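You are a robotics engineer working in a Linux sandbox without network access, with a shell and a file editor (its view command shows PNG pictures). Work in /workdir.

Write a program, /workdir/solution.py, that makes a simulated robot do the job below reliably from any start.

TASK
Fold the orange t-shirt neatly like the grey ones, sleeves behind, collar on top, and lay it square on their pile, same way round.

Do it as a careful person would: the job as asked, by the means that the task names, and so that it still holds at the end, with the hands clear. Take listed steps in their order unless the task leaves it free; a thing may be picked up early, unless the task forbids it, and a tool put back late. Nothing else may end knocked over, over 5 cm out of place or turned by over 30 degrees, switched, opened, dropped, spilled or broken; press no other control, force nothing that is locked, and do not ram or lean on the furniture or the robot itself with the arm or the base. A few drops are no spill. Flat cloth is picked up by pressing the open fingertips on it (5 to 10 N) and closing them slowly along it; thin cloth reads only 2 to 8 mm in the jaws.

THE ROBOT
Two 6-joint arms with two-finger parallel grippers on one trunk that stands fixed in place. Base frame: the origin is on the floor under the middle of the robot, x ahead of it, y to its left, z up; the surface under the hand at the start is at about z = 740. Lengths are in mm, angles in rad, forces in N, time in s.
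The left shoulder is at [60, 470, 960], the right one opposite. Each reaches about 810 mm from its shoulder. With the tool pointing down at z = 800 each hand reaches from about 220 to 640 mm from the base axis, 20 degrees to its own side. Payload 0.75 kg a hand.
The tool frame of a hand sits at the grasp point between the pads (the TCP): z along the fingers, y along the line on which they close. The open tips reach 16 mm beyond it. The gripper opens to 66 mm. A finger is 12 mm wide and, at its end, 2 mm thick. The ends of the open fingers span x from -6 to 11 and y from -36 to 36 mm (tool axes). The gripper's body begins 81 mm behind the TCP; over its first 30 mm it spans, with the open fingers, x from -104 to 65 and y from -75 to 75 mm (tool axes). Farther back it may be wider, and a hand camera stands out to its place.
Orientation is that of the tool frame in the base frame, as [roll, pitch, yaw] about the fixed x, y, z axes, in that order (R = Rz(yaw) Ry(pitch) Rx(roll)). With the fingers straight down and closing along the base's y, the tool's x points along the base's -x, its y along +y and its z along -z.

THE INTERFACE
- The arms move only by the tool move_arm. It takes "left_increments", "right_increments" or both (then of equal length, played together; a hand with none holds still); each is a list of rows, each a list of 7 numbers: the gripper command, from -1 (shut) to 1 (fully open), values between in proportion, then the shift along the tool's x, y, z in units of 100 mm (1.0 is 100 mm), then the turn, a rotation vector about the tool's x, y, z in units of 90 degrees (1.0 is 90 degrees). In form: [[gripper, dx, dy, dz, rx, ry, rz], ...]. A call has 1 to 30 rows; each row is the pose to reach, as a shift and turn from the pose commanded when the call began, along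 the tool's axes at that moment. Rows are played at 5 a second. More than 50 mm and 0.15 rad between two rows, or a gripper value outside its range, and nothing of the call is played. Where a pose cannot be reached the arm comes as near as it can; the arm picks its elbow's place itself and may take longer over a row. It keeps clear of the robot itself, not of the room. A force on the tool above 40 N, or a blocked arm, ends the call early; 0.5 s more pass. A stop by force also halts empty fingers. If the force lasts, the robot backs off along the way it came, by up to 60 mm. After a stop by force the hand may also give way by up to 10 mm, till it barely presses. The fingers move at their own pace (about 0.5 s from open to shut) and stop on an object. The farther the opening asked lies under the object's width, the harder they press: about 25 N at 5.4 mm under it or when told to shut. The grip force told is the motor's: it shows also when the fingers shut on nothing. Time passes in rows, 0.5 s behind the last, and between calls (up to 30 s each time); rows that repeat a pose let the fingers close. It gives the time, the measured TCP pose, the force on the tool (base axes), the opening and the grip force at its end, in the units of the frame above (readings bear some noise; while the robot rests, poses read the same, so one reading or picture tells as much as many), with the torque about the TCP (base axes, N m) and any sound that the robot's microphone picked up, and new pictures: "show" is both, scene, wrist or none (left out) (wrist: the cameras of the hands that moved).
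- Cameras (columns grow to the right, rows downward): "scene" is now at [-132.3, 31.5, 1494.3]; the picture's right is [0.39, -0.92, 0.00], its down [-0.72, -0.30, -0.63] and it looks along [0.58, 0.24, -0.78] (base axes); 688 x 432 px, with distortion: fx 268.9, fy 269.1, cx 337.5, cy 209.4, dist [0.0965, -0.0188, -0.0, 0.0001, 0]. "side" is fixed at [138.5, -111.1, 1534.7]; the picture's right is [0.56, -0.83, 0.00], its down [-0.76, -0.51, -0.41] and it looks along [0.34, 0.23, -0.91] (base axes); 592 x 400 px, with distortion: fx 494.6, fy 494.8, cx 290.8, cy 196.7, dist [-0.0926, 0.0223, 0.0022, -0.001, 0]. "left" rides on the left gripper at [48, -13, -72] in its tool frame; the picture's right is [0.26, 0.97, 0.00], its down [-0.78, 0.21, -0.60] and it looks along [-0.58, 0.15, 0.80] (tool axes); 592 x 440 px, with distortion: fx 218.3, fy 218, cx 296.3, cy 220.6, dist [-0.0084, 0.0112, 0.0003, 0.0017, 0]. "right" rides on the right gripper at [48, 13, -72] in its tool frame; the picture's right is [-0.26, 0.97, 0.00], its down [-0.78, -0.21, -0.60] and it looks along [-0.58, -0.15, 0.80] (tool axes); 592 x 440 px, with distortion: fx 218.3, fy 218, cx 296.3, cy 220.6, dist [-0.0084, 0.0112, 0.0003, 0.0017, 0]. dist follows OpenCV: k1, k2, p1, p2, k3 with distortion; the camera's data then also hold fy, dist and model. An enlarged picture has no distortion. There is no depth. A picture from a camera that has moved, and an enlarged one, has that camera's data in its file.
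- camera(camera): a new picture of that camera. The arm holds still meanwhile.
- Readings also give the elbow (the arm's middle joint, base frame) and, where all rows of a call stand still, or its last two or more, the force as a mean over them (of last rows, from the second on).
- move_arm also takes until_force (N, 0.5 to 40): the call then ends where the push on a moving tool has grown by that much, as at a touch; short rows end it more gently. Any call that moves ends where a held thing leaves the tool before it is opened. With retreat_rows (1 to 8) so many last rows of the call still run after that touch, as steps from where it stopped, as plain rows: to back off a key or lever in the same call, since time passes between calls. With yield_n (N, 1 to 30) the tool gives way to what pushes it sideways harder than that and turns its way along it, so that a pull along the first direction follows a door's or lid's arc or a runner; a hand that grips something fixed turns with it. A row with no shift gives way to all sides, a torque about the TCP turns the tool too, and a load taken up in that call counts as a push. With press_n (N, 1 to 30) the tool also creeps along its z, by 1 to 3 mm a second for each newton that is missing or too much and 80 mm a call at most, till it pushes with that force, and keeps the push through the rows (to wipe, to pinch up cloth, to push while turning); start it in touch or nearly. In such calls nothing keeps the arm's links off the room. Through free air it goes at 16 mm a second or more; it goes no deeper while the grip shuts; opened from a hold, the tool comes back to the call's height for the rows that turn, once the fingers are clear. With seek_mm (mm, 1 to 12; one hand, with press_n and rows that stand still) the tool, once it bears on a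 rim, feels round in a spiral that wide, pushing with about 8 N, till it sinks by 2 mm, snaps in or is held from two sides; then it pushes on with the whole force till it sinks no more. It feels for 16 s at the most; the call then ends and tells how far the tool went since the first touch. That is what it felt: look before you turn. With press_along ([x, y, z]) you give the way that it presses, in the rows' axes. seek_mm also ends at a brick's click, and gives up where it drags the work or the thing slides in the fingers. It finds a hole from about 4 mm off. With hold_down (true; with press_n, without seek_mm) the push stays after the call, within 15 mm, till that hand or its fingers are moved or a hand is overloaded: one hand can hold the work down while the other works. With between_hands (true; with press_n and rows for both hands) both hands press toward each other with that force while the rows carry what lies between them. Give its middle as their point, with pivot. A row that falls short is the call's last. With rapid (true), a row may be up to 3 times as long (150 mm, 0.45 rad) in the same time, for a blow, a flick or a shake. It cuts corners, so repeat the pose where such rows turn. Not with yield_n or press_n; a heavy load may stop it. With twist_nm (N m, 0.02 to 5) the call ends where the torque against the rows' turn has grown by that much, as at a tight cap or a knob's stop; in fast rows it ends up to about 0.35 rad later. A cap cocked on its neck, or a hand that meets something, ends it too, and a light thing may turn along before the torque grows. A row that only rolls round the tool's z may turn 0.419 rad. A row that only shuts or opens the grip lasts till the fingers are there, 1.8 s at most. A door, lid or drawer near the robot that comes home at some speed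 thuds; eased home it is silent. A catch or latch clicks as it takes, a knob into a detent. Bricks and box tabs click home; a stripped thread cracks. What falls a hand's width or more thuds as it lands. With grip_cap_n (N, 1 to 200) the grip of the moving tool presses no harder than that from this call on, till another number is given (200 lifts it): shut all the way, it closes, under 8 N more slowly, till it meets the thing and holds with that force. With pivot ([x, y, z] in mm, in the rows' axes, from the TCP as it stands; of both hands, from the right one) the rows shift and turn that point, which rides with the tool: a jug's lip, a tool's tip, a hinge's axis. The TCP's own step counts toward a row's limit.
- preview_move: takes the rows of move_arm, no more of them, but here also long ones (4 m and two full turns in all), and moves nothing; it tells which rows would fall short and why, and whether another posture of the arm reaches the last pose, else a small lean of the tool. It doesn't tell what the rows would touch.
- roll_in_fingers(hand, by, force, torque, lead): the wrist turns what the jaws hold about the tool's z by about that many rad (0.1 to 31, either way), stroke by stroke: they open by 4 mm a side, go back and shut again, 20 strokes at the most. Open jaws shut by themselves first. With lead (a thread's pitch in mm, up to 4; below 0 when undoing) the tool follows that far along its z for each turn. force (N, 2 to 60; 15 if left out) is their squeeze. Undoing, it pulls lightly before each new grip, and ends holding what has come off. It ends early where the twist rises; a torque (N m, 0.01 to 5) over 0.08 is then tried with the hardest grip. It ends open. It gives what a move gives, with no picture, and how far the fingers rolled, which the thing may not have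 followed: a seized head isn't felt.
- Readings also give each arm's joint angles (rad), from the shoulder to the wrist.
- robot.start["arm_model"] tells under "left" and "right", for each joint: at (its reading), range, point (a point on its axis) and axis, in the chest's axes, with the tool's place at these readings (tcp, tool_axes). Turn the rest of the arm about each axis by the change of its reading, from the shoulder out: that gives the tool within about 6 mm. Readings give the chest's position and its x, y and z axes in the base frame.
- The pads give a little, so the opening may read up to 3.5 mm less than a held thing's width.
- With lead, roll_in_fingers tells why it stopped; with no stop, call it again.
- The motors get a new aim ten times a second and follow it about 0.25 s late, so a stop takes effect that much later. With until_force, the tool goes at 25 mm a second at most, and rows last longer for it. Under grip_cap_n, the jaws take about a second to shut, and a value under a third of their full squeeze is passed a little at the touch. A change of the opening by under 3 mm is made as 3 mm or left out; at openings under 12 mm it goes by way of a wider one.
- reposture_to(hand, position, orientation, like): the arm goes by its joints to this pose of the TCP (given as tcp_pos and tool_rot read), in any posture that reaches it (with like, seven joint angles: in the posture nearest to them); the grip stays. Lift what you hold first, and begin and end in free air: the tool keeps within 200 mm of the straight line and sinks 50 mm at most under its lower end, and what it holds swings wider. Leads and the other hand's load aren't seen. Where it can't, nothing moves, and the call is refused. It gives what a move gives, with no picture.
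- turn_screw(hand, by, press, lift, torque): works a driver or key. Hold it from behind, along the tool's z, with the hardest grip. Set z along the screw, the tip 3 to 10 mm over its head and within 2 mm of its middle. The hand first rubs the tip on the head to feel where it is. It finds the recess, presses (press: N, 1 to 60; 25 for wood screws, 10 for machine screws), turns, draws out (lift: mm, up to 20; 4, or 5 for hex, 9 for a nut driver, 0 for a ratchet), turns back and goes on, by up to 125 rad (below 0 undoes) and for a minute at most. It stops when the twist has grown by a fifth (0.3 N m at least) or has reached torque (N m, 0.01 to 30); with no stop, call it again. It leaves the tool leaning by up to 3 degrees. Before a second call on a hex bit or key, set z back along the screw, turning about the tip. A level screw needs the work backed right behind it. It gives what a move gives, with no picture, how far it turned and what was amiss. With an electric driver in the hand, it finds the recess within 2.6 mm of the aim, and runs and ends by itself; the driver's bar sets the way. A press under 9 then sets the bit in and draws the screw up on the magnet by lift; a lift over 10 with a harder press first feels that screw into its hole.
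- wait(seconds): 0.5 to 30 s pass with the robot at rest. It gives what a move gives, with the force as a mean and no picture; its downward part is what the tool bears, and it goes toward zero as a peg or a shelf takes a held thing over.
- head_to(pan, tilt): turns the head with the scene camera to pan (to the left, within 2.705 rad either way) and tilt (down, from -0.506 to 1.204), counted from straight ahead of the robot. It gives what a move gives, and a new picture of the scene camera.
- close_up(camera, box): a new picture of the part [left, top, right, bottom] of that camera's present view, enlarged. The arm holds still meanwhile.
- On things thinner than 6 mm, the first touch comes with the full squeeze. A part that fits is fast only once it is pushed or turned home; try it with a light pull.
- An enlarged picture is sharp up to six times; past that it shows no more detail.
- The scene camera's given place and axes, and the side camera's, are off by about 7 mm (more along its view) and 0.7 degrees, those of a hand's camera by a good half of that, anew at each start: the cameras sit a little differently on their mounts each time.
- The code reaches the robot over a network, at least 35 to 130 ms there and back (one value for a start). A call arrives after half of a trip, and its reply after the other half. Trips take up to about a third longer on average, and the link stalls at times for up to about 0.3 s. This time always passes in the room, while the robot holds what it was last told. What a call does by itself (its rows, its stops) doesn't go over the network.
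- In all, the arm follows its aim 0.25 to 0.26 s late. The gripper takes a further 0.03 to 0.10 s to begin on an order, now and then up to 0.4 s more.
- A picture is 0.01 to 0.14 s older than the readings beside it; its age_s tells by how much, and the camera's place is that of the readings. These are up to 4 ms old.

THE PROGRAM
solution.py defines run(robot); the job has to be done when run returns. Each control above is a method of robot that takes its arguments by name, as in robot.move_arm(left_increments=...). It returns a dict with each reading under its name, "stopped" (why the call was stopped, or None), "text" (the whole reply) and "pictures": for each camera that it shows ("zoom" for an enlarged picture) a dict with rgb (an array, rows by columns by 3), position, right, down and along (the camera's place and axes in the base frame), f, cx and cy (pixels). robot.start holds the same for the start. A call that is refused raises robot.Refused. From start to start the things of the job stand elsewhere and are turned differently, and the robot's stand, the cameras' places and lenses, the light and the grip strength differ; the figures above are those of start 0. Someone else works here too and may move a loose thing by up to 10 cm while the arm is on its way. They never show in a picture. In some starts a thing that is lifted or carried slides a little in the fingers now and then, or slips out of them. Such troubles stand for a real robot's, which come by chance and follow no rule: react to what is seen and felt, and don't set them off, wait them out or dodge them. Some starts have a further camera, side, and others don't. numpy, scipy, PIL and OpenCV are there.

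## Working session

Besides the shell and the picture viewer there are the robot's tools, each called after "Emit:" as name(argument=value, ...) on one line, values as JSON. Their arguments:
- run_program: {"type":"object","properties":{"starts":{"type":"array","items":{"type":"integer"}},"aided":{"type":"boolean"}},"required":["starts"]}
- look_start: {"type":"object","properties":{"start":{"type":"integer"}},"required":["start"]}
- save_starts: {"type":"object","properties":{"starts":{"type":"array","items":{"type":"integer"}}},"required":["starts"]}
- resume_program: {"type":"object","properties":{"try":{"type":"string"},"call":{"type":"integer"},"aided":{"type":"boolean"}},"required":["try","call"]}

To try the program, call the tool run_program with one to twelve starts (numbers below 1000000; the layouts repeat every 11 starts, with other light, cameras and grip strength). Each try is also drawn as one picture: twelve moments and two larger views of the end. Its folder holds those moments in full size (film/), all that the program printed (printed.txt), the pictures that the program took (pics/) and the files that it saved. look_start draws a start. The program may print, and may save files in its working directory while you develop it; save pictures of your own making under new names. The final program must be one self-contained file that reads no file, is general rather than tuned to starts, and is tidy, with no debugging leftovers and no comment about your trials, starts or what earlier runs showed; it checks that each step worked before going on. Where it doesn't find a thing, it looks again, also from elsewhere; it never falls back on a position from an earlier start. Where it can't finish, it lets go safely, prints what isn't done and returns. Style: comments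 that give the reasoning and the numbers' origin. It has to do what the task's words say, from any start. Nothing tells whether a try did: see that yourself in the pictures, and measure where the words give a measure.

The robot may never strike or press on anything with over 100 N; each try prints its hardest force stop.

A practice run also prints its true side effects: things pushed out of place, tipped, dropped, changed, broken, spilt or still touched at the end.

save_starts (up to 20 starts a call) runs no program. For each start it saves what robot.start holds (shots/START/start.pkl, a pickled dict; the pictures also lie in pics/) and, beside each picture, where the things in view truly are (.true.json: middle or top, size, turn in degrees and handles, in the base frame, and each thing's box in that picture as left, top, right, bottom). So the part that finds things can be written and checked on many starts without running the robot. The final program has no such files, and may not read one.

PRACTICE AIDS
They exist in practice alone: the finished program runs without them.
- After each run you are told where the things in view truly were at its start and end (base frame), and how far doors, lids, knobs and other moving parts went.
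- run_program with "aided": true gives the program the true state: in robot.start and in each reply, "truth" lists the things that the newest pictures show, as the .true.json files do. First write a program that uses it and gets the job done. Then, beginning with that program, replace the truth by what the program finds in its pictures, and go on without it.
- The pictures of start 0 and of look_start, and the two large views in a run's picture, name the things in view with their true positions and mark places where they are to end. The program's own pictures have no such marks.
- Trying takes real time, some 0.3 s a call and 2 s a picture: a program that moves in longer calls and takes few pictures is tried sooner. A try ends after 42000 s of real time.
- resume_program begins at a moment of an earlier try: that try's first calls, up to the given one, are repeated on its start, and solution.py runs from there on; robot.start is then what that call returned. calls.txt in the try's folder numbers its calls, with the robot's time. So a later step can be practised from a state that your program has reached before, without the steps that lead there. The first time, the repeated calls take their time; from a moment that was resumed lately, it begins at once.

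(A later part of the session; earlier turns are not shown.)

View /workdir/tmp/a.png

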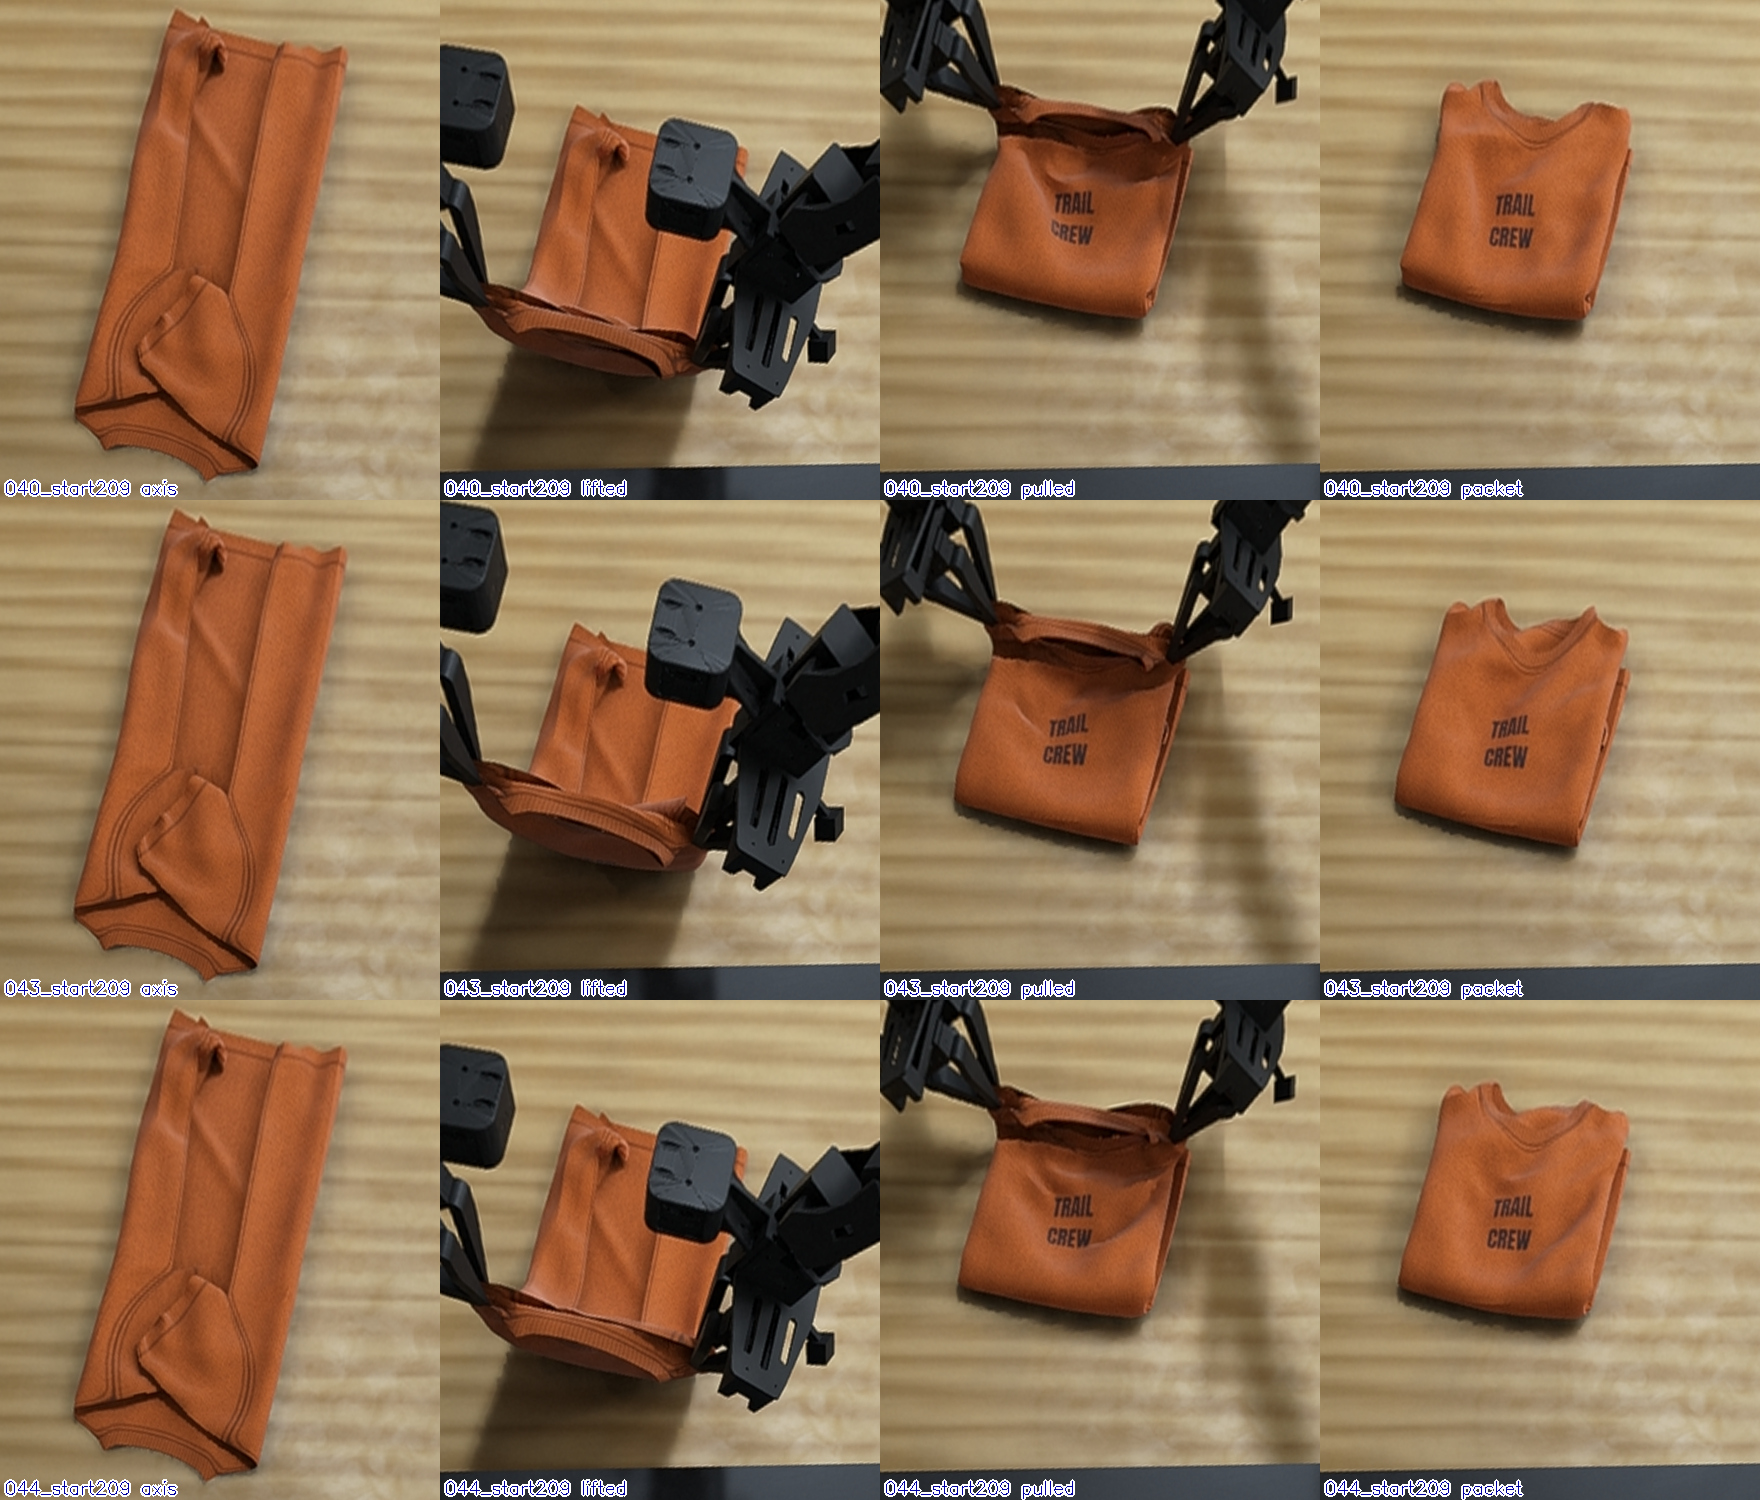

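```bash
cd /workdir && wc -l master.py && sed -n 1,420p master.py
```

```text
1158 master.py
"""Fold the orange t-shirt like the grey ones and lay it on their pile.

The shirt lies on its front with the collar away from the robot. The plan:

1. Slide it away from the robot until both hands can take its hem.
2. Fold each side in, sleeve and all, which leaves a strip as wide as the grey shirts.
3. Turn the strip round on the table, so that the collar is the near end.
4. Lift the collar end and lay it over onto the hem. Now the front is up, the sleeves are
   behind it and the collar points away from the robot, as on the pile.
5. Slide this packet behind the pile, in line with it.
6. Draw it onto the pile by the middle of its fold; only the left hand reaches there.
7. Smooth out the creases that a single grip leaves.

Each step is checked in a picture of the head camera and repeated if it has not worked.
Lengths are in mm, forces in N, angles in degrees. A heading counts from the base's x toward its y.
"""
import re
from collections import namedtuple

import cv2
import numpy as np
from scipy.ndimage import gaussian_filter1d
from scipy.spatial import cKDTree
from scipy.spatial.transform import Rotation as Rot

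np.set_printoptions(precision=1, suppress=True, linewidth=200)  #DBG
_log = open('log.txt', 'w')  #DBG
def note(*a):  #DBG
    _log.write(' '.join(str(x) for x in a) + '\n'); _log.flush()  #DBG
# The robot, from its description.
SIDE = {'left': 1, 'right': -1}
SHOULDER = {'left': np.array([60., 470, 960]), 'right': np.array([60., -470, 960])}
TIP = np.array([2.5, 0, 16.])  # the middle of the fingertips, in the tool's frame
WIDE_OPEN = 66
DOWN = Rot.from_euler('xyz', [np.pi, 0, np.pi])
TABLE = 741.  # the top and one layer of cloth; every touch is then trimmed by force
# From the arm model: the wrist lies 216 behind the fingertips, and the stretched arm holds it
# a little over 590 from the shoulder.
HAND_LENGTH, WRIST_REACH = 216., 590

# The garments, measured in the cameras' views of the table. The pattern is half the open shirt's
# outline as (from the hem, from the middle line): hem corner, armpit, cuff, shoulder, collar.
PILE_LENGTH, PILE_WIDTH, PILE_HEIGHT = 229., 189., 42.
HALF_PATTERN = [(0, 166.5), (259, 166.5), (245, 203), (337, 260), (346, 253), (409, 138),
                (438, 66), (451, 54), (438, 30), (433, 0)]
HEM_CORNER, CUFF_CORNER, SHIRT_LENGTH = (0, 166.5), (342, 257), 451.

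# The task's measures of a neat fold.
SIZE_TOLERANCE, OVERHANG_TOLERANCE = 25, 15


class GiveUp(Exception):
    """The job cannot be finished."""


class Interrupted(Exception):
    """A step went wrong, but may be begun anew after a fresh look."""


# ------------------------------------------------------------------------------------ geometry

def unit(heading):
    return np.array([np.cos(np.radians(heading)), np.sin(np.radians(heading)), 0.])


def up(z):
    return np.array([0., 0., z])


def flat(vector):
    return np.array([vector[0], vector[1], 0.])


class Frame:
    """Axes on the table: u along the heading, v to its left, z up from the top."""

    def __init__(self, origin, heading):
        self.origin, self.heading = np.array([origin[0], origin[1], TABLE]), heading
        self.u, self.v = unit(heading), unit(heading + 90)

    def __call__(self, u, v, z=0.):
        return self.origin + self.u * u + self.v * v + up(z)

    def local(self, points):
        d = np.asarray(points)[..., :2] - self.origin[:2]
        return np.stack([d @ self.u[:2], d @ self.v[:2]], -1)
    def __repr__(s): return f'F({s.origin[0]:.0f},{s.origin[1]:.0f},{s.heading:.1f})'  #DBG


def spin(degrees):
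    return Rot.from_euler('z', degrees, degrees=True)


def tilted(turn, degrees, toward):
    """The same hand, with its fingertips leaning toward a heading."""
    return Rot.from_rotvec(unit(toward - 90) * np.radians(degrees)) * turn


def pointing(yaw, tilt=0., toward=0.):
    """A hand that points down and closes across the heading yaw."""
    return tilted(spin(yaw) * DOWN, tilt, toward)


def blend(a, b, share):
    return Rot.from_rotvec((b * a.inv()).as_rotvec() * np.clip(share, 0, 1)) * a


def bearing(hand, point):
    d = np.asarray(point)[:2] - SHOULDER[hand][:2]
    return np.degrees(np.arctan2(d[1], d[0]))


def in_reach(hand, points, turn, toward=None, spare=4):
    """Lean the hand just enough for its wrist to stay within reach at all the points.

    The middle of the table is too far from both shoulders for a hand that points straight down.
    """
    points = np.atleast_2d(points)
    toward = bearing(hand, points[-1]) if toward is None else toward
    for degrees in range(62):
        leaning = tilted(turn, degrees, toward)
        wrists = points - leaning.apply([0, 0, HAND_LENGTH])
        if np.linalg.norm(wrists - SHOULDER[hand], axis=1).max() <= WRIST_REACH - spare:
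            break
    return leaning


def lowest(turn, opening):
    """How far the lowest corner of the fingertips (17 wide) lies under their middle."""
    return max(-turn.apply([x, y, 0])[2] for x in (-8.5, 8.5) for y in (-opening / 2, opening / 2))


# -------------------------------------------------------------------------------------- seeing

AREA = (60, 900, -520, 740)  # x from, x to, y from, y to: all of the table that a hand can reach
HEAD_POSES = ((0.2, 0.95), (0.45, 0.9), (0., 1.05))  # pan, tilt; the first shows shirt and pile
Box = namedtuple('Box', 'frame length width')
Box.__repr__ = lambda b: f'{b.frame} {b.length:.0f}x{b.width:.0f}'  #DBG


def project(pic, points):
    d = np.asarray(points, float) - np.asarray(pic['position'])
    depth = np.maximum(d @ np.asarray(pic['along']), 1e-3)
    x, y = (np.clip(d @ np.asarray(pic[axis]) / depth, -2, 2) for axis in ('right', 'down'))
    if pic.get('dist') is not None:
        k1, k2, p1, p2, k3 = pic['dist']
        r2 = x * x + y * y
        k = 1 + k1 * r2 + k2 * r2 ** 2 + k3 * r2 ** 3
        x, y = (x * k + 2 * p1 * x * y + p2 * (r2 + 2 * x * x),
                y * k + p1 * (r2 + 2 * y * y) + 2 * p2 * x * y)
    return np.stack([pic['f'] * x + pic['cx'], pic.get('fy', pic['f']) * y + pic['cy']], -1)


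def top_view(pic, height, area=AREA):
    """The picture as a map of the plane at this height over the table: [x, y], 1 mm a cell."""
    x, y = np.meshgrid(np.arange(*area[:2]), np.arange(*area[2:]), indexing='ij')
    at = project(pic, np.stack([x, y, np.full(x.shape, TABLE + height)], -1)).astype(np.float32)
    view = cv2.remap(np.asarray(pic['rgb'], np.float32), at[..., 0], at[..., 1], cv2.INTER_LINEAR)
    return cv2.GaussianBlur(view, (0, 0), 1.0)


def square(n):
    return np.ones((n, n), np.uint8)


def redness(view):
    """About 0.5 on the shirt and under 0.2 on the wood, in light and in shade alike."""
    return (view[..., 0] - view[..., 1]) / np.maximum(view[..., 0], 10)


def is_grey(view):
    """What has hardly half the warmth of the table's middle, whatever the camera's colour cast."""
    warmth = (view[..., 0] - view[..., 2]) / np.maximum(view[..., 0], 10)
    middle = warmth[340:740, 300:700]
    warm = middle[middle > 0.2]
    return warmth < (0.55 * np.percentile(warm, 20) if len(warm) else 0.2)


def pattern_points():
    """The open shirt's outline as points 1 mm apart, and their normals."""
    corners = np.array(HALF_PATTERN + [(u, -v) for u, v in HALF_PATTERN[-2::-1]], float)
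    points, normals = [], []
    for a, b in zip(corners, np.roll(corners, -1, 0)):
        length = np.linalg.norm(b - a)
        n = int(length)
        points.append(a + (b - a) * (np.arange(n)[:, None] + 0.5) / n)
        normals.append(np.tile([(b - a)[1] / length, -(b - a)[0] / length], (n, 1)))
    return np.vstack(points), np.vstack(normals)


PATTERN, NORMALS = pattern_points()
PATTERN_TREE = cKDTree(PATTERN)


def fit_pattern(outline, frame, side=0, with_scale=False):
    """Lay the pattern on an outline, or on one side of it, starting from a guessed frame.

    Far points count less and less, so a hidden or crumpled stretch does not pull the fit.
    Gives the frame (at the hem's middle), the scale and the share of points within 6 mm.
    """
    scale = 1.
    for step in range(50):
        at = frame.local(outline) / scale
        at = at[at[:, 1] * side > -60]
        if not len(at):
            return frame, scale, 0.
        gap, nearest = PATTERN_TREE.query(at)
        n = NORMALS[nearest]
        weight = 1 / (1 + (gap / max(3, 40 * 0.85 ** step)) ** 2)
        columns = [n[:, 0], n[:, 1], at[:, 0] * n[:, 1] - at[:, 1] * n[:, 0]]
        if with_scale and step > 15:
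            columns.append((at * n).sum(1))
        change = np.linalg.lstsq(np.stack(columns, 1) * weight[:, None],
                                 ((at - PATTERN[nearest]) * n).sum(1) * weight, rcond=None)[0]
        frame = Frame(frame(*change[:2]), frame.heading + np.degrees(change[2]))
        scale *= 1 + change[3:].sum()
    return frame, scale, (gap < 6).mean()


def spans(points, axis, stations):
    """From where to where an outline reaches along one axis, at stations on the other."""
    cuts = [points[abs(points[:, 1 - axis] - station) < 3, axis] for station in stations]
    return np.array([(cut.min(), cut.max()) for cut in cuts if len(cut)]).reshape(-1, 2)


def fit_box(outline, heading):
    """The rectangle of a folded shirt, within 45 degrees of a heading.

    Straight edges pile up in a few bins only when seen from the right angle; round corners and
    the collar never do. The sides are medians, so that a bump does not move them.
    """
    def sharpness(angle):
        at = Frame((0, 0), angle).local(outline)
        counts = [np.bincount((along - along.min()).astype(int)).astype(float) for along in at.T]
        return sum((gaussian_filter1d(np.pad(count, 12), 3) ** 2).sum() for count in counts)

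    frame = Frame(outline.mean(0), max(heading + np.arange(-45, 45, 0.5), key=sharpness))
    at = frame.local(outline)
    near, far = np.percentile(at[:, 0], [3, 97])
    right, left = np.median(spans(at, 1, np.linspace(near, far, 20)[2:-4]), axis=0)
    middle = frame((near + far) / 2, (left + right) / 2)
    return Box(Frame(middle, frame.heading), far - near, left - right)


def fit_pile(pic):
    """The frame at the middle of the top grey shirt, or None.

    The pile's near and left edges merge with the grey robot and floor, so it is found by its far
    right corner: a grey patch of its size with 30 mm of wood beyond these two edges.
    """
    grey = is_grey(top_view(pic, PILE_HEIGHT / 2 - 1)).astype(np.float32) * 2 - 1
    length, width, rim = int(PILE_LENGTH), int(PILE_WIDTH), 30
    template = np.full((length + rim, width + rim), -3., np.float32)
    template[:length, rim:] = 1
    score = cv2.matchTemplate(grey, template, cv2.TM_CCORR) / np.abs(template).sum()
    i, j = np.unravel_index(np.argmax(score), score.shape)
    far, right = i + length, j + rim
    if score[i, j] < 0.72 or far + 35 > grey.shape[0] or right < 35:
        return None
    # Seen from the head, the far edge is that of the top shirt and the right edge the pile's foot.
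    ys, xs = np.arange(right + 25, right + 165), np.arange(far - 170, far - 45)
    far_edge = far - 55 + is_grey(top_view(pic, PILE_HEIGHT - 6))[far - 55:far + 35, ys].sum(0)
    right_edge = right + 40 - is_grey(top_view(pic, 6))[xs, right - 35:right + 40].sum(1)
    corner = np.array(AREA[::2])
    heading = -np.degrees(np.polyfit(ys, far_edge, 1)[0])
    frame = Frame(corner + [far_edge.mean(), ys.mean()], heading)
    across = frame.local(corner + [xs.mean(), right_edge.mean()])[1]
    # The collar's hollow puts the far edge 13 inside the shirt's length, and the foot stands out
    # to the right, which leaves 79 from there to the middle.
    return Frame(frame(13 - PILE_LENGTH / 2, across + 79), heading)


class Eyes:
    """Finds the shirt with the head camera, and tells how far a hand is off with its own camera."""

    def __init__(self, robot):
        self.robot = robot
        self.along = np.zeros(3)  # the head camera's error along its view, from the shirt's size
        self.aside = np.zeros(3)  # its error across, from what the hand cameras see
        self.sightings = []
        self.orange = 0.36  # the redness that parts shirt from wood, until both are measured
        self.turn_head(*HEAD_POSES[0])

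    def turn_head(self, pan, tilt):
        self.whole = self.robot.head_to(pan=pan, tilt=tilt)['pictures']['scene']

    def picture(self):
        """The working area, enlarged: the whole view has only a pixel for every 3 mm of it."""
        at = project(self.whole, [(x, y, TABLE) for x in (170, 800) for y in (-380, 620)])
        low = np.maximum(at.min(0), 0)
        high = np.minimum(at.max(0), self.whole['rgb'].shape[1::-1])
        reply = self.robot.close_up(camera='scene', box=[int(a) for a in (*low, *high)])
        note('ZOOM')  #DBG
        for t in reply.get('truth', []): note('TRUTH', t['name'][:11], {k: v for k, v in t.items() if k in ('centre', 'corners', 'top_z', 'yaw', 'neck', 'own_corners')})  #DBG
        return reply['pictures']['zoom']

    def corrected(self, pic):
        return dict(pic, position=np.array(pic['position']) + self.along + self.aside)

    def adjust(self):
        """What all sightings of the hands have in common is the head camera's own error."""
        if self.sightings:
            self.aside = np.median(self.sightings, axis=0)
        note('aside', self.aside)  #DBG

    def search(self, name, find):
        """What find() makes of a new picture. While that is None, look from other head poses."""
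        for pose in (None, *HEAD_POSES[1:], HEAD_POSES[0]):
            if pose:
                self.turn_head(*pose)
            found = find(self.picture())
            if found is not None:
                return found
        raise GiveUp(f'{name} is not to be seen')

    def is_orange(self, view):
        orange = (redness(view) > self.orange) & (view[..., 0] > 35)  # black has no hue
        return cv2.morphologyEx(orange.astype(np.uint8), cv2.MORPH_OPEN, square(3))

    def learn_colours(self):
        """Put the threshold about midway between this light's shirt and the wood around it."""
        red = redness(self.view)
        around = (cv2.dilate(self.mask, square(121)) > self.mask) & ~is_grey(self.view)
        shirt, table = np.median(red[self.mask > 0]), np.median(red[around])
        self.orange = table + 0.56 * (shirt - table)
        note('colours', table, shirt, self.orange)  #DBG

    def find(self, pic, height):
        """The outline of the largest orange thing, taken to lie at this height, or None."""
        view = top_view(self.corrected(pic), height)
        orange = self.is_orange(view)
        contours = cv2.findContours(orange, cv2.RETR_EXTERNAL, cv2.CHAIN_APPROX_NONE)[0]
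        contour = max(contours, key=cv2.contourArea, default=None)
        # Even folded, or half hidden by the hands, the shirt covers a third of the pile's area.
        if contour is None or cv2.contourArea(contour) < PILE_LENGTH * PILE_WIDTH / 3:
            return None
        self.pic, self.height, self.view = pic, height, view
        self.mask = cv2.drawContours(np.zeros_like(orange), [contour], -1, 1, -1)
        self.outline = contour[:, 0, ::-1] + np.array(AREA[::2], float)
        return self.outline

    def is_wood(self, view):
        return ~is_grey(view) & (self.is_orange(view) == 0)

    def free_edges(self):
        """The points of the outline that border on wood, and not on a hand in front of the shirt."""
        wood = self.is_wood(self.view)
        wood &= self.view[..., 0] > 0.4 * np.median(self.view[wood][:, 0])
        i, j = (self.outline - AREA[::2]).astype(int).T
        return self.outline[cv2.blur(wood.astype(np.float32), (21, 21))[i, j] > 0.35]

    def change(self, pile):
        """The area in mm2 by which shirt and pile have been moved since the last look.

        The dark arms are in the picture now, and dimly mirror both wood and shirt. So only bright
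        places count: wood where shirt or pile was, and orange where wood was.
        """
        def well_inside(mask):
            return cv2.erode(mask.astype(np.uint8), square(13)) > 0

        view = top_view(self.corrected(self.picture()), self.height)
        was_wood, was_covered = self.is_wood(self.view), self.mask.copy()
        if pile:
            corners = [pile(u, v)[:2] - AREA[::2]
                       for u, v in ((90, 80), (90, -80), (-90, -80), (-90, 80))]
            cv2.fillConvexPoly(was_covered, np.int32(corners)[:, ::-1].copy(), 1)
        changed = self.is_wood(view) & well_inside(was_covered)
        changed |= (self.is_orange(view) > 0) & well_inside(was_wood)
        changed &= view[..., 0] > 0.55 * np.median(self.view[was_wood][:, 0])
        note('   changed', cv2.morphologyEx(changed.astype(np.uint8), cv2.MORPH_OPEN, square(5)).sum())  #DBG
        return int(cv2.morphologyEx(changed.astype(np.uint8), cv2.MORPH_OPEN, square(5)).sum())

    def offset(self, hand, point, height, otherwise):
        """How far the cloth around a point lies from where the head camera put it, for this hand.

        Hand and hand camera share the arm's error, so aiming at point + offset cancels it.
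        """
        pic = self.robot.camera(camera=hand)['pictures'][hand]
        radius, reach = 60, 32  # the patch that is compared, and the largest error looked for
        x, y = np.round(point[:2]).astype(int)
        view = top_view(pic, height, (x - radius, x + radius, y - radius, y + radius))
        red, green, blue = view.transpose(2, 0, 1)
        # The hand shades this patch, so go by hue, and leave out the dark, colourless fingers.
        hue = (green - blue) / np.maximum(red - blue, 8)
        usable = (red > 0.42 * np.percentile(red, 92)) & (red - blue > 0.15 * red)
        usable = cv2.erode(usable.astype(np.uint8), square(3)) > 0
        if usable.sum() < 1500:
            return otherwise
        cloth, wood = np.percentile(hue[usable], [6, 94])
        if wood - cloth < 0.15:  # they differ by about 0.36, so there is no edge in view
            return otherwise
        seen = np.where(hue < cloth + 0.45 * min(wood - cloth, 0.36), 1, -1) * usable
        i, j, n = x - AREA[0], y - AREA[2], radius + reach
        expected = np.pad(self.mask, n)[i:i + 2 * n, j:j + 2 * n].astype(np.float32) * 2 - 1
        score = cv2.matchTemplate(expected, seen.astype(np.float32), cv2.TM_CCORR)
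        # Along a straight edge all shifts fit alike; a small cost on distance picks the least.
        steps = np.arange(-reach, reach + 1)
        a, b = np.unravel_index(np.argmax(score - 6 * np.hypot(steps[:, None], steps)), score.shape)
        note('   offset', hand, -steps[a], -steps[b], round(0.5 + 0.5 * score[a, b] / usable.sum(), 3), usable.sum())  #DBG
        if score[a, b] < 0.7 * usable.sum():
            return otherwise
        return np.array([-steps[a], -steps[b], 0.])


# -------------------------------------------------------------------------------------- moving

# A waypoint of the fingertips, reached in at least so many rows. What is None stays as it was.
Way = namedtuple('Way', 'point turn opening rows', defaults=(None, None, None, 1))
# Here the hands hide neither shirt nor pile from the head.
PARKED = {'left': Way(np.array([330., 540, 1000]), DOWN, WIDE_OPEN),
          'right': Way(np.array([330., -440, 1000]), DOWN, WIDE_OPEN)}
# Under the limits of move_arm (50 mm and 0.15 rad a row, 30 rows a call).
ROW_LENGTH, ROW_TURN, ROWS = 45, 0.14, 30
STIFFNESS = 1.4  # N for each mm that the soft arm is told to go beyond what it touches


class Arms:
    """Moves the fingertips along waypoints in the base frame."""

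    def __init__(self, robot):
```

```bash
cd /workdir && sed -n 420,800p master.py
```

```text
    def __init__(self, robot):
        self.robot, self.last = robot, robot.start
        self.aim = {hand: Way(*self.measured(hand), WIDE_OPEN) for hand in SIDE}

    def measured(self, hand):
        turn = Rot.from_euler('xyz', self.last[hand + '_tool_rot'])
        return np.array(self.last[hand + '_tcp_pos'], float) + turn.apply(TIP), turn

    def at(self, hand):
        return self.aim[hand].point

    def push(self, hand):
        return (self.last.get(hand + '_mean force') or self.last[hand + '_wrist_force'])[2]

    def holds(self, hand, least=0.4):
        return self.last[hand + '_width'] > least  # empty jaws read 0

    def rows(self, ways, step):
        """Cut the hands' waypoints into rows, so that both pass each waypoint together."""
        rows = {hand: [self.aim[hand]] for hand in ways}
        for stage in zip(*ways.values()):
            legs, count = {}, max(way.rows for way in stage)
            for hand, way in zip(ways, stage):
                a = rows[hand][-1]
                b = Way(*(old if new is None else new for old, new in zip(a, way)))
                b = b._replace(turn=in_reach(hand, b.point, b.turn, spare=0))
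                legs[hand] = a, b
                count = max(count, int(np.ceil(np.linalg.norm(b.point - a.point) / step)),
                            int(np.ceil((b.turn * a.turn.inv()).magnitude() / ROW_TURN)))
            for hand, (a, b) in legs.items():
                rows[hand] += [Way(a.point + (b.point - a.point) * share,
                                   blend(a.turn, b.turn, share),
                                   a.opening + (b.opening - a.opening) * share)
                               for share in np.arange(1, count + 1) / count]
        return {hand: poses[1:] for hand, poses in rows.items()}

    def move(self, ways, step=ROW_LENGTH):
        rows = self.rows(ways, step)
        for _ in range(12):
            done = self.play({hand: poses[:ROWS] for hand, poses in rows.items()})
            rows = self.rows({hand: poses[done:] for hand, poses in rows.items()}, ROW_LENGTH)
            if not any(rows.values()):
                return
        raise Interrupted('an arm cannot follow its path')

    def play(self, rows):
        """One call of move_arm. Gives the number of rows that were played."""
        increments = {}
        for hand, poses in rows.items():
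            start = self.aim[hand]
            back, tcp = start.turn.inv(), start.point - start.turn.apply(TIP)
            increments[hand + '_increments'] = [
                [float(np.clip(2 * pose.opening / WIDE_OPEN - 1, -1, 1)),
                 *(back.apply(pose.point - pose.turn.apply(TIP) - tcp) / 100).tolist(),
                 *((back * pose.turn).as_rotvec() / (np.pi / 2)).tolist()] for pose in poses]
        self.last = self.robot.move_arm(**increments)
        L = self.last; import sys; tag = next(f for f in (sys._getframe(k).f_code.co_name for k in range(2, 7)) if f not in ('move', 'carry', 'play', '<genexpr>'))  #DBG
        for h in rows: p, R = self.measured(h); note(f"{tag:10s} t={L['t']:.1f} {h[0]} p={p} e={p-rows[h][-1].point} tilt={np.degrees(np.arccos(min(1,-R.apply([0,0,1])[2]))):.0f} F={np.array(L.get(h+'_mean force') or L[h+'_wrist_force'])} w={L[h+'_width']} ff={L[h+'_finger_force']}")  #DBG
        # A row that falls short ends the call; the path then goes on from where that arm got to.
        short = {hand: re.search(hand + r' hand out of reach.*?row (\d+)', self.last['text'])
                 for hand in rows}
        if any(short.values()) or self.last['stopped']: note('CUT', L['stopped'], [l for l in L['text'].split('\n') if not l.startswith(('left_', 'right_', 'chest', 'head', 't:')) and 'joints allow' not in l][:6])  #DBG
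        if self.last['stopped'] and not any(short.values()):
            for hand in SIDE:
                opening = rows[hand][0].opening if hand in rows else self.aim[hand].opening
                self.aim[hand] = Way(*self.measured(hand), opening)
            raise Interrupted(self.last['stopped'])
        done = min([len(poses)] + [int(match[1]) for match in short.values() if match])
        for hand, poses in rows.items():
            pose = poses[done - 1]
            self.aim[hand] = Way(*self.measured(hand), pose.opening) if short[hand] else pose
        return done

    def rise(self, hands):
        """Straight up till the cloth is free, then toward the shoulder, where there is reach."""
        self.move({hand: [Way(self.at(hand) + up(35), rows=2),
                          Way(self.at(hand) + up(100) - 40 * unit(bearing(hand, self.at(hand))))]
                   for hand in hands})

    def park(self):
        away = {hand: [way] for hand, way in PARKED.items()
                if np.linalg.norm(self.at(hand) - way.point) > 30}
        if away:
            self.move(away)

    def trim(self, hands, force, rounds=4):
        """Go up or down in small steps till the push is right, within the joints' friction."""
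        for _ in range(rounds):
            deeper = {hand: np.clip((force - self.push(hand)) / STIFFNESS, -4, 5)
                      for hand in hands if abs(force - self.push(hand)) > 2.5}
            if not deeper:
                return
            self.move({hand: [Way(self.at(hand) - up(d)), Way(rows=2)]
                       for hand, d in deeper.items()})

    def press(self, points, force):
        self.move({hand: [Way(point + up(7)), Way(point, rows=2), Way(rows=2)]
                   for hand, point in points.items()})
        self.trim(points, force)

    def release(self, sweeps, opening=22):
        """Open a little, and sweep along the given legs before rising.

        One finger lies under the cloth. Going straight up it would lift the edge again; sweeping
        draws it out and lays the pinched edge flat.
        """
        ways = {}
        for hand, legs in sweeps.items():
            point, back = self.at(hand) + up(1), self.aim[hand].turn.apply([0, 0, -1.])
            ways[hand] = [Way(point, None, opening, 2)]
            for leg in legs:
                point = point + leg
                ways[hand].append(Way(point, rows=2))
            ways[hand] += [Way(), Way(point + up(35) + 20 * back, rows=2),
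                           Way(point + up(90) + 70 * back)]
        self.move(ways)

    def let_go(self):
        """Open the hands that are at work, and lift them clear."""
        busy = [hand for hand in SIDE if self.at(hand)[2] < PARKED[hand].point[2] - 30]
        if busy:
            self.move({hand: [Way(self.at(hand) + up(6), None, max(30, self.aim[hand].opening), 3)]
                       for hand in busy})
            self.rise(busy)


# ------------------------------------------------------------------------------ handling cloth

Spot = namedtuple('Spot', 'point turn opening')
# A pinch of an edge: a point of it, the way out of the cloth, the hand, how much cloth to take.
Grip = namedtuple('Grip', 'edge out turn depth')


class Hands:
    """Presses on cloth, pinches it and carries it."""

    def __init__(self, arms, eyes):
        self.arms, self.eyes = arms, eyes
        self.pile = None  # watched together with the shirt, once it is known

    def hover(self, spots, thick, check=True):
        """Come down to 18 over the cloth, and make sure that it still lies there."""
        tops = {hand: spot.point + up(thick + lowest(spot.turn, spot.opening))
                for hand, spot in spots.items()}
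        self.arms.move({hand: [Way(tops[hand] + up(70), spot.turn, spot.opening),
                               Way(tops[hand] + up(18), rows=3)] for hand, spot in spots.items()})
        # 600 mm2 is a band 3 wide along an edge of the folded shirt: more than a picture's noise.
        if check and self.eyes.change(self.pile) > 600:
            raise Interrupted('something was moved while the hands were on their way')

    def touch(self, offsets, thick, force):
        """From hovering, press on the cloth, each hand shifted by its offset."""
        arms = self.arms
        # The soft joints rest some millimetres off. Friction makes part of that random, so only
        # 0.6 of it is made good.
        above = {hand: arms.at(hand) + 0.6 * (arms.at(hand) - arms.measured(hand)[0]) + offset
                 for hand, offset in offsets.items()}
        # The joints stick in small sideways moves; coming down anew from higher up frees them.
        anew = {hand: [Way(arms.at(hand) + up(30)), Way(point + up(40), rows=2), Way(point, rows=2)]
                for hand, point in above.items() if np.linalg.norm(flat(point - arms.at(hand))) > 6}
        if anew:
            arms.move(anew)
        # 18 to the cloth, 4 more for the push, and layers give by 0.7 of their thickness.
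        arms.press({hand: point - up(22 + 0.7 * thick) for hand, point in above.items()}, force)

    def press_on(self, spots, force, thick=0):
        self.hover(spots, thick)
        self.touch({hand: np.zeros(3) for hand in spots}, thick, force)

    def press_by_sight(self, spots, force, thick, check, only):
        """Press on the spots, guided by the hand cameras. Gives each hand's offset.

        With `only`, the offset counts in that direction alone: a straight edge tells no other.
        """
        arms, eyes = self.arms, self.eyes
        offsets = {hand: np.zeros(3) for hand in spots}

        def sight(hand, height):
            offset = eyes.offset(hand, spots[hand].point, height, offsets[hand])
            offsets[hand] = offset if only is None else only * (only @ offset)

        def miss(hand):
            # In touch, the fingertips mark the cloth's true height, which makes this look exact.
            tips, spot = arms.measured(hand)[0], spots[hand]
            sight(hand, tips[2] - TABLE - lowest(spot.turn, spot.opening) + 3)
            note('   miss', hand, flat(spot.point + offsets[hand] - tips))  #DBG
            return flat(spot.point + offsets[hand] - tips)

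        self.hover(spots, thick, check)
        for hand, spot in spots.items():
            sight(hand, spot.point[2] - TABLE + 2 + thick / 3)
        self.touch(offsets, thick, force)
        misses = {hand: miss(hand) for hand in spots}
        # The outer finger lands about 14 off the cloth, so a miss of up to 8 does no harm.
        again = {hand: arms.at(hand) + m for hand, m in misses.items() if np.linalg.norm(m) > 8}
        if again:
            clear = up(45 + thick)
            arms.move({hand: [Way(arms.at(hand) + clear, rows=2), Way(), Way(point + clear),
                              Way(point + up(20))] for hand, point in again.items()})
            arms.press(again, force)
            for hand in again:
                miss(hand)
        if only is None:
            eyes.sightings += [eyes.aside + offset for offset in offsets.values()]
        return offsets

    def pinch(self, grips, force=8, thick=0, only=None, ease=0):
        """Pinch edges and lift them a little. Gives for each hand (the point held, its offset).

        One finger presses on the cloth and stays there, so the shirt does not move. The other
        lands beside it and scoops up the edge with all its layers. The force lies in the 5 to 10 N
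        that the task names; the hand rises by `ease` as it shuts.
        """
        arms, held = self.arms, {}
        for attempt in range(3):
            todo = {hand: grip for hand, grip in grips.items() if hand not in held}
            spots, half_gap = {}, {}
            for hand, grip in todo.items():
                depth = grip.depth + 6 * attempt  # after a miss, take more cloth
                level = np.linalg.norm(flat(grip.turn.apply([0, 1, 0])))
                opening = min(WIDE_OPEN, (depth + 14 + thick / 2) / level)
                half_gap[hand] = opening * level / 2
                depth = min(depth, 2 * half_gap[hand] - 11)
                middle = grip.edge + grip.out * (half_gap[hand] - depth)
                spots[hand] = Spot(middle, grip.turn, opening)
            offsets = self.press_by_sight(spots, force, thick, attempt == 0, only)
            ways, taken = {}, {}
            for hand, grip in todo.items():
                wide = spots[hand].opening
                inner = arms.measured(hand)[0] - grip.out * half_gap[hand] - offsets[hand]
                taken[hand] = flat(inner) + up(grip.edge[2]), offsets[hand]
                sink = lowest(grip.turn, wide) - lowest(grip.turn, 0) - ease
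                shift = -grip.out * (half_gap[hand] + 3) - up(sink)  # 3 for the arm's trailing
                shut = arms.at(hand) + shift
                # Below 12 the jaws take no steps, so they go from 13 to shut in one row.
                ways[hand] = [Way(shut - shift * 13 / wide, None, 13, 4), Way(shut, None, 0),
                              Way(shut + up(3), rows=3), Way(shut + up(34 + thick / 2), rows=3),
                              Way()]
            arms.move(ways)
            # A shirt has a front and a back, which read 2 or more together. One of them alone
            # reads under 1, and would be pulled away from the other.
            held.update({hand: taken[hand] for hand in todo if arms.holds(hand, 1.1)})
            empty = [hand for hand in todo if hand not in held]
            if not empty:
                return held
            note('MISSED', empty)  #DBG
            arms.move({hand: [Way(arms.at(hand) - up(14))] for hand in empty})
            arms.release({hand: [grips[hand].out * 20] for hand in empty}, opening=30)
        raise Interrupted('the cloth does not come up in the fingers')

    def carry(self, ways, step, or_back=False):
        """Move what is held. With or_back, a hand that is left alone with it takes it back."""
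        arms = self.arms
        back = {hand: [*path[::-1], arms.aim[hand]] for hand, path in ways.items()}
        arms.move(ways, step)
        holding = [arms.holds(hand) for hand in ways]
        if not all(holding):
            if or_back and any(holding):
                arms.move(back, step)
            raise Interrupted('the cloth slipped out of the fingers')


# ------------------------------------------------------------------------------------- the job

class Job:
    def __init__(self, robot):
        self.arms, self.eyes = Arms(robot), Eyes(robot)
        self.hands = Hands(self.arms, self.eyes)
        self.shirt = None  # the frame of the shirt, till it is folded in half
        self.first = None  # the side that is folded first: 1 left, -1 right
        self.strip = self.packet = self.pile = None

    def do(self):
        self.find_shirt()
        self.until('slide the shirt within reach', self.lies_ready, self.slide)
        for side in (self.first, -self.first):
            self.until('fold a side in',
                       lambda: self.side_is_folded(side), lambda: self.fold_side(side))
        self.until('turn the strip round', self.is_turned, self.turn_strip)
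        self.until('fold the collar end over', self.is_halved, self.fold_over)
        self.until('lay the shirt on the pile', self.is_on_pile, self.put_on_pile)
        self.smooth()
        self.inspect()

    def until(self, aim, is_done, act, tries=3):
        for attempt in range(tries + 1):
            if is_done():
                return
            if attempt == tries:
                raise GiveUp(f'could not {aim}')
            try:
                act()
            except Interrupted as reason:
                print(f'While trying to {aim}: {reason}.')
                note('INTERRUPTED', aim, reason)  #DBG
                self.arms.let_go()

    def look(self, height):
        """The shirt's outline with the hands out of the way; height is half its thickness."""
        self.arms.park()
        self.eyes.adjust()
        return self.eyes.search('the orange shirt', lambda pic: self.eyes.find(pic, height))
    def debug(self, name, cams=()):  #DBG
        self.eyes.picture(); note(name)  #DBG
        for c in cams:  #DBG
            try: self.eyes.robot.camera(camera=c)  #DBG
            except self.eyes.robot.Refused: pass  #DBG

    # Step 1: within reach

    def find_shirt(self):
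        eyes = self.eyes

        def open_shirt(pic):
            if eyes.find(pic, 3) is None:
                return None
            eyes.learn_colours()
            if eyes.find(pic, 3) is None:
                return None
            # The robot's deck may hide the hem, so the first guess goes by the collar.
            low, high = eyes.outline.min(0), eyes.outline.max(0)
            guess = Frame((high[0] - SHIRT_LENGTH, (low[1] + high[1]) / 2), 0)
            frame, scale, share = fit_pattern(eyes.outline, guess, with_scale=True)
            note('shirt', frame, scale, share)  #DBG
            return (frame, scale) if share > 0.5 else None

        self.arms.park()
        frame, scale = eyes.search('an open orange shirt', open_shirt)
        # A shirt that looks too large is nearer to the camera than the camera's data say.
        to_camera = np.array(eyes.pic['position']) - frame(SHIRT_LENGTH / 2 * scale, 0)
        eyes.along = to_camera * (1 / scale - 1)
        self.shirt = frame

    def lies_ready(self):
        self.shirt = fit_pattern(self.look(3), self.shirt)[0]
        # The far hand has to reach across to the hem, so begin with the side nearer the middle.
        self.first = 1 if self.shirt(170, 0)[1] < 0 else -1
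        note('shirt', self.shirt, 1, self.first)  #DBG
        # The deck ends at x = 180, and a leaning gripper's body needs about 95 in front of it.
        return self.hem_distance() > 274

    def hem_distance(self):
        return self.shirt(0, self.first * HEM_CORNER[1])[0]

    def slide(self):
        """Press near both shoulders and go ahead: cloth stays flat when it is pulled."""
        arms, shirt = self.arms, self.shirt
        travel = shirt.u * max(25, 292 - self.hem_distance())
        spots = {}
        for hand, side in SIDE.items():
            # From the shoulder outward and back, till the whole way lies in the fingertips' reach.
            for u, v in ((362, 128), (355, 160), (345, 190), (325, 215), (290, 195), (250, 140),
                         (200, 140)):
                start = shirt(u, side * v)
                if np.linalg.norm(flat(start + travel - SHOULDER[hand])) < 705:
                    break
            turn = in_reach(hand, [start + travel, start], pointing(bearing(hand, start)), spare=12)
            spots[hand] = Spot(start, turn, 50)
        self.hands.press_on(spots, 6)
        self.shirt = Frame(shirt.origin + travel, shirt.heading)
        trailing = 5 * shirt.u
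        arms.move({hand: [Way(arms.at(hand) + travel + trailing), Way()] for hand in SIDE}, step=12)
        arms.rise(SIDE)

    # Step 2: the sides

    def side_is_folded(self, side):
        outline = self.look(3)
        box = fit_box(outline, self.shirt.heading)
        note('across', np.ptp(box.frame.local(outline)[:, 1]))  #DBG
        # With both sides in, nothing is left to fit the pattern to. One open hem corner would
        # make the strip 260 wide.
        if np.ptp(box.frame.local(outline)[:, 1]) < 245:
            return True
        self.shirt, _, share = fit_pattern(outline, self.shirt, side=-self.first)
        note('shirt', self.shirt, share, 'out', (self.shirt.local(outline)[:, 1] * side).max())  #DBG
        if share < 0.4:
            raise GiveUp('the shirt no longer lies flat')
        # A folded side ends about 95 from the middle line, an open hem corner at 166.
        return (self.shirt.local(outline)[:, 1] * side).max() < 140
```

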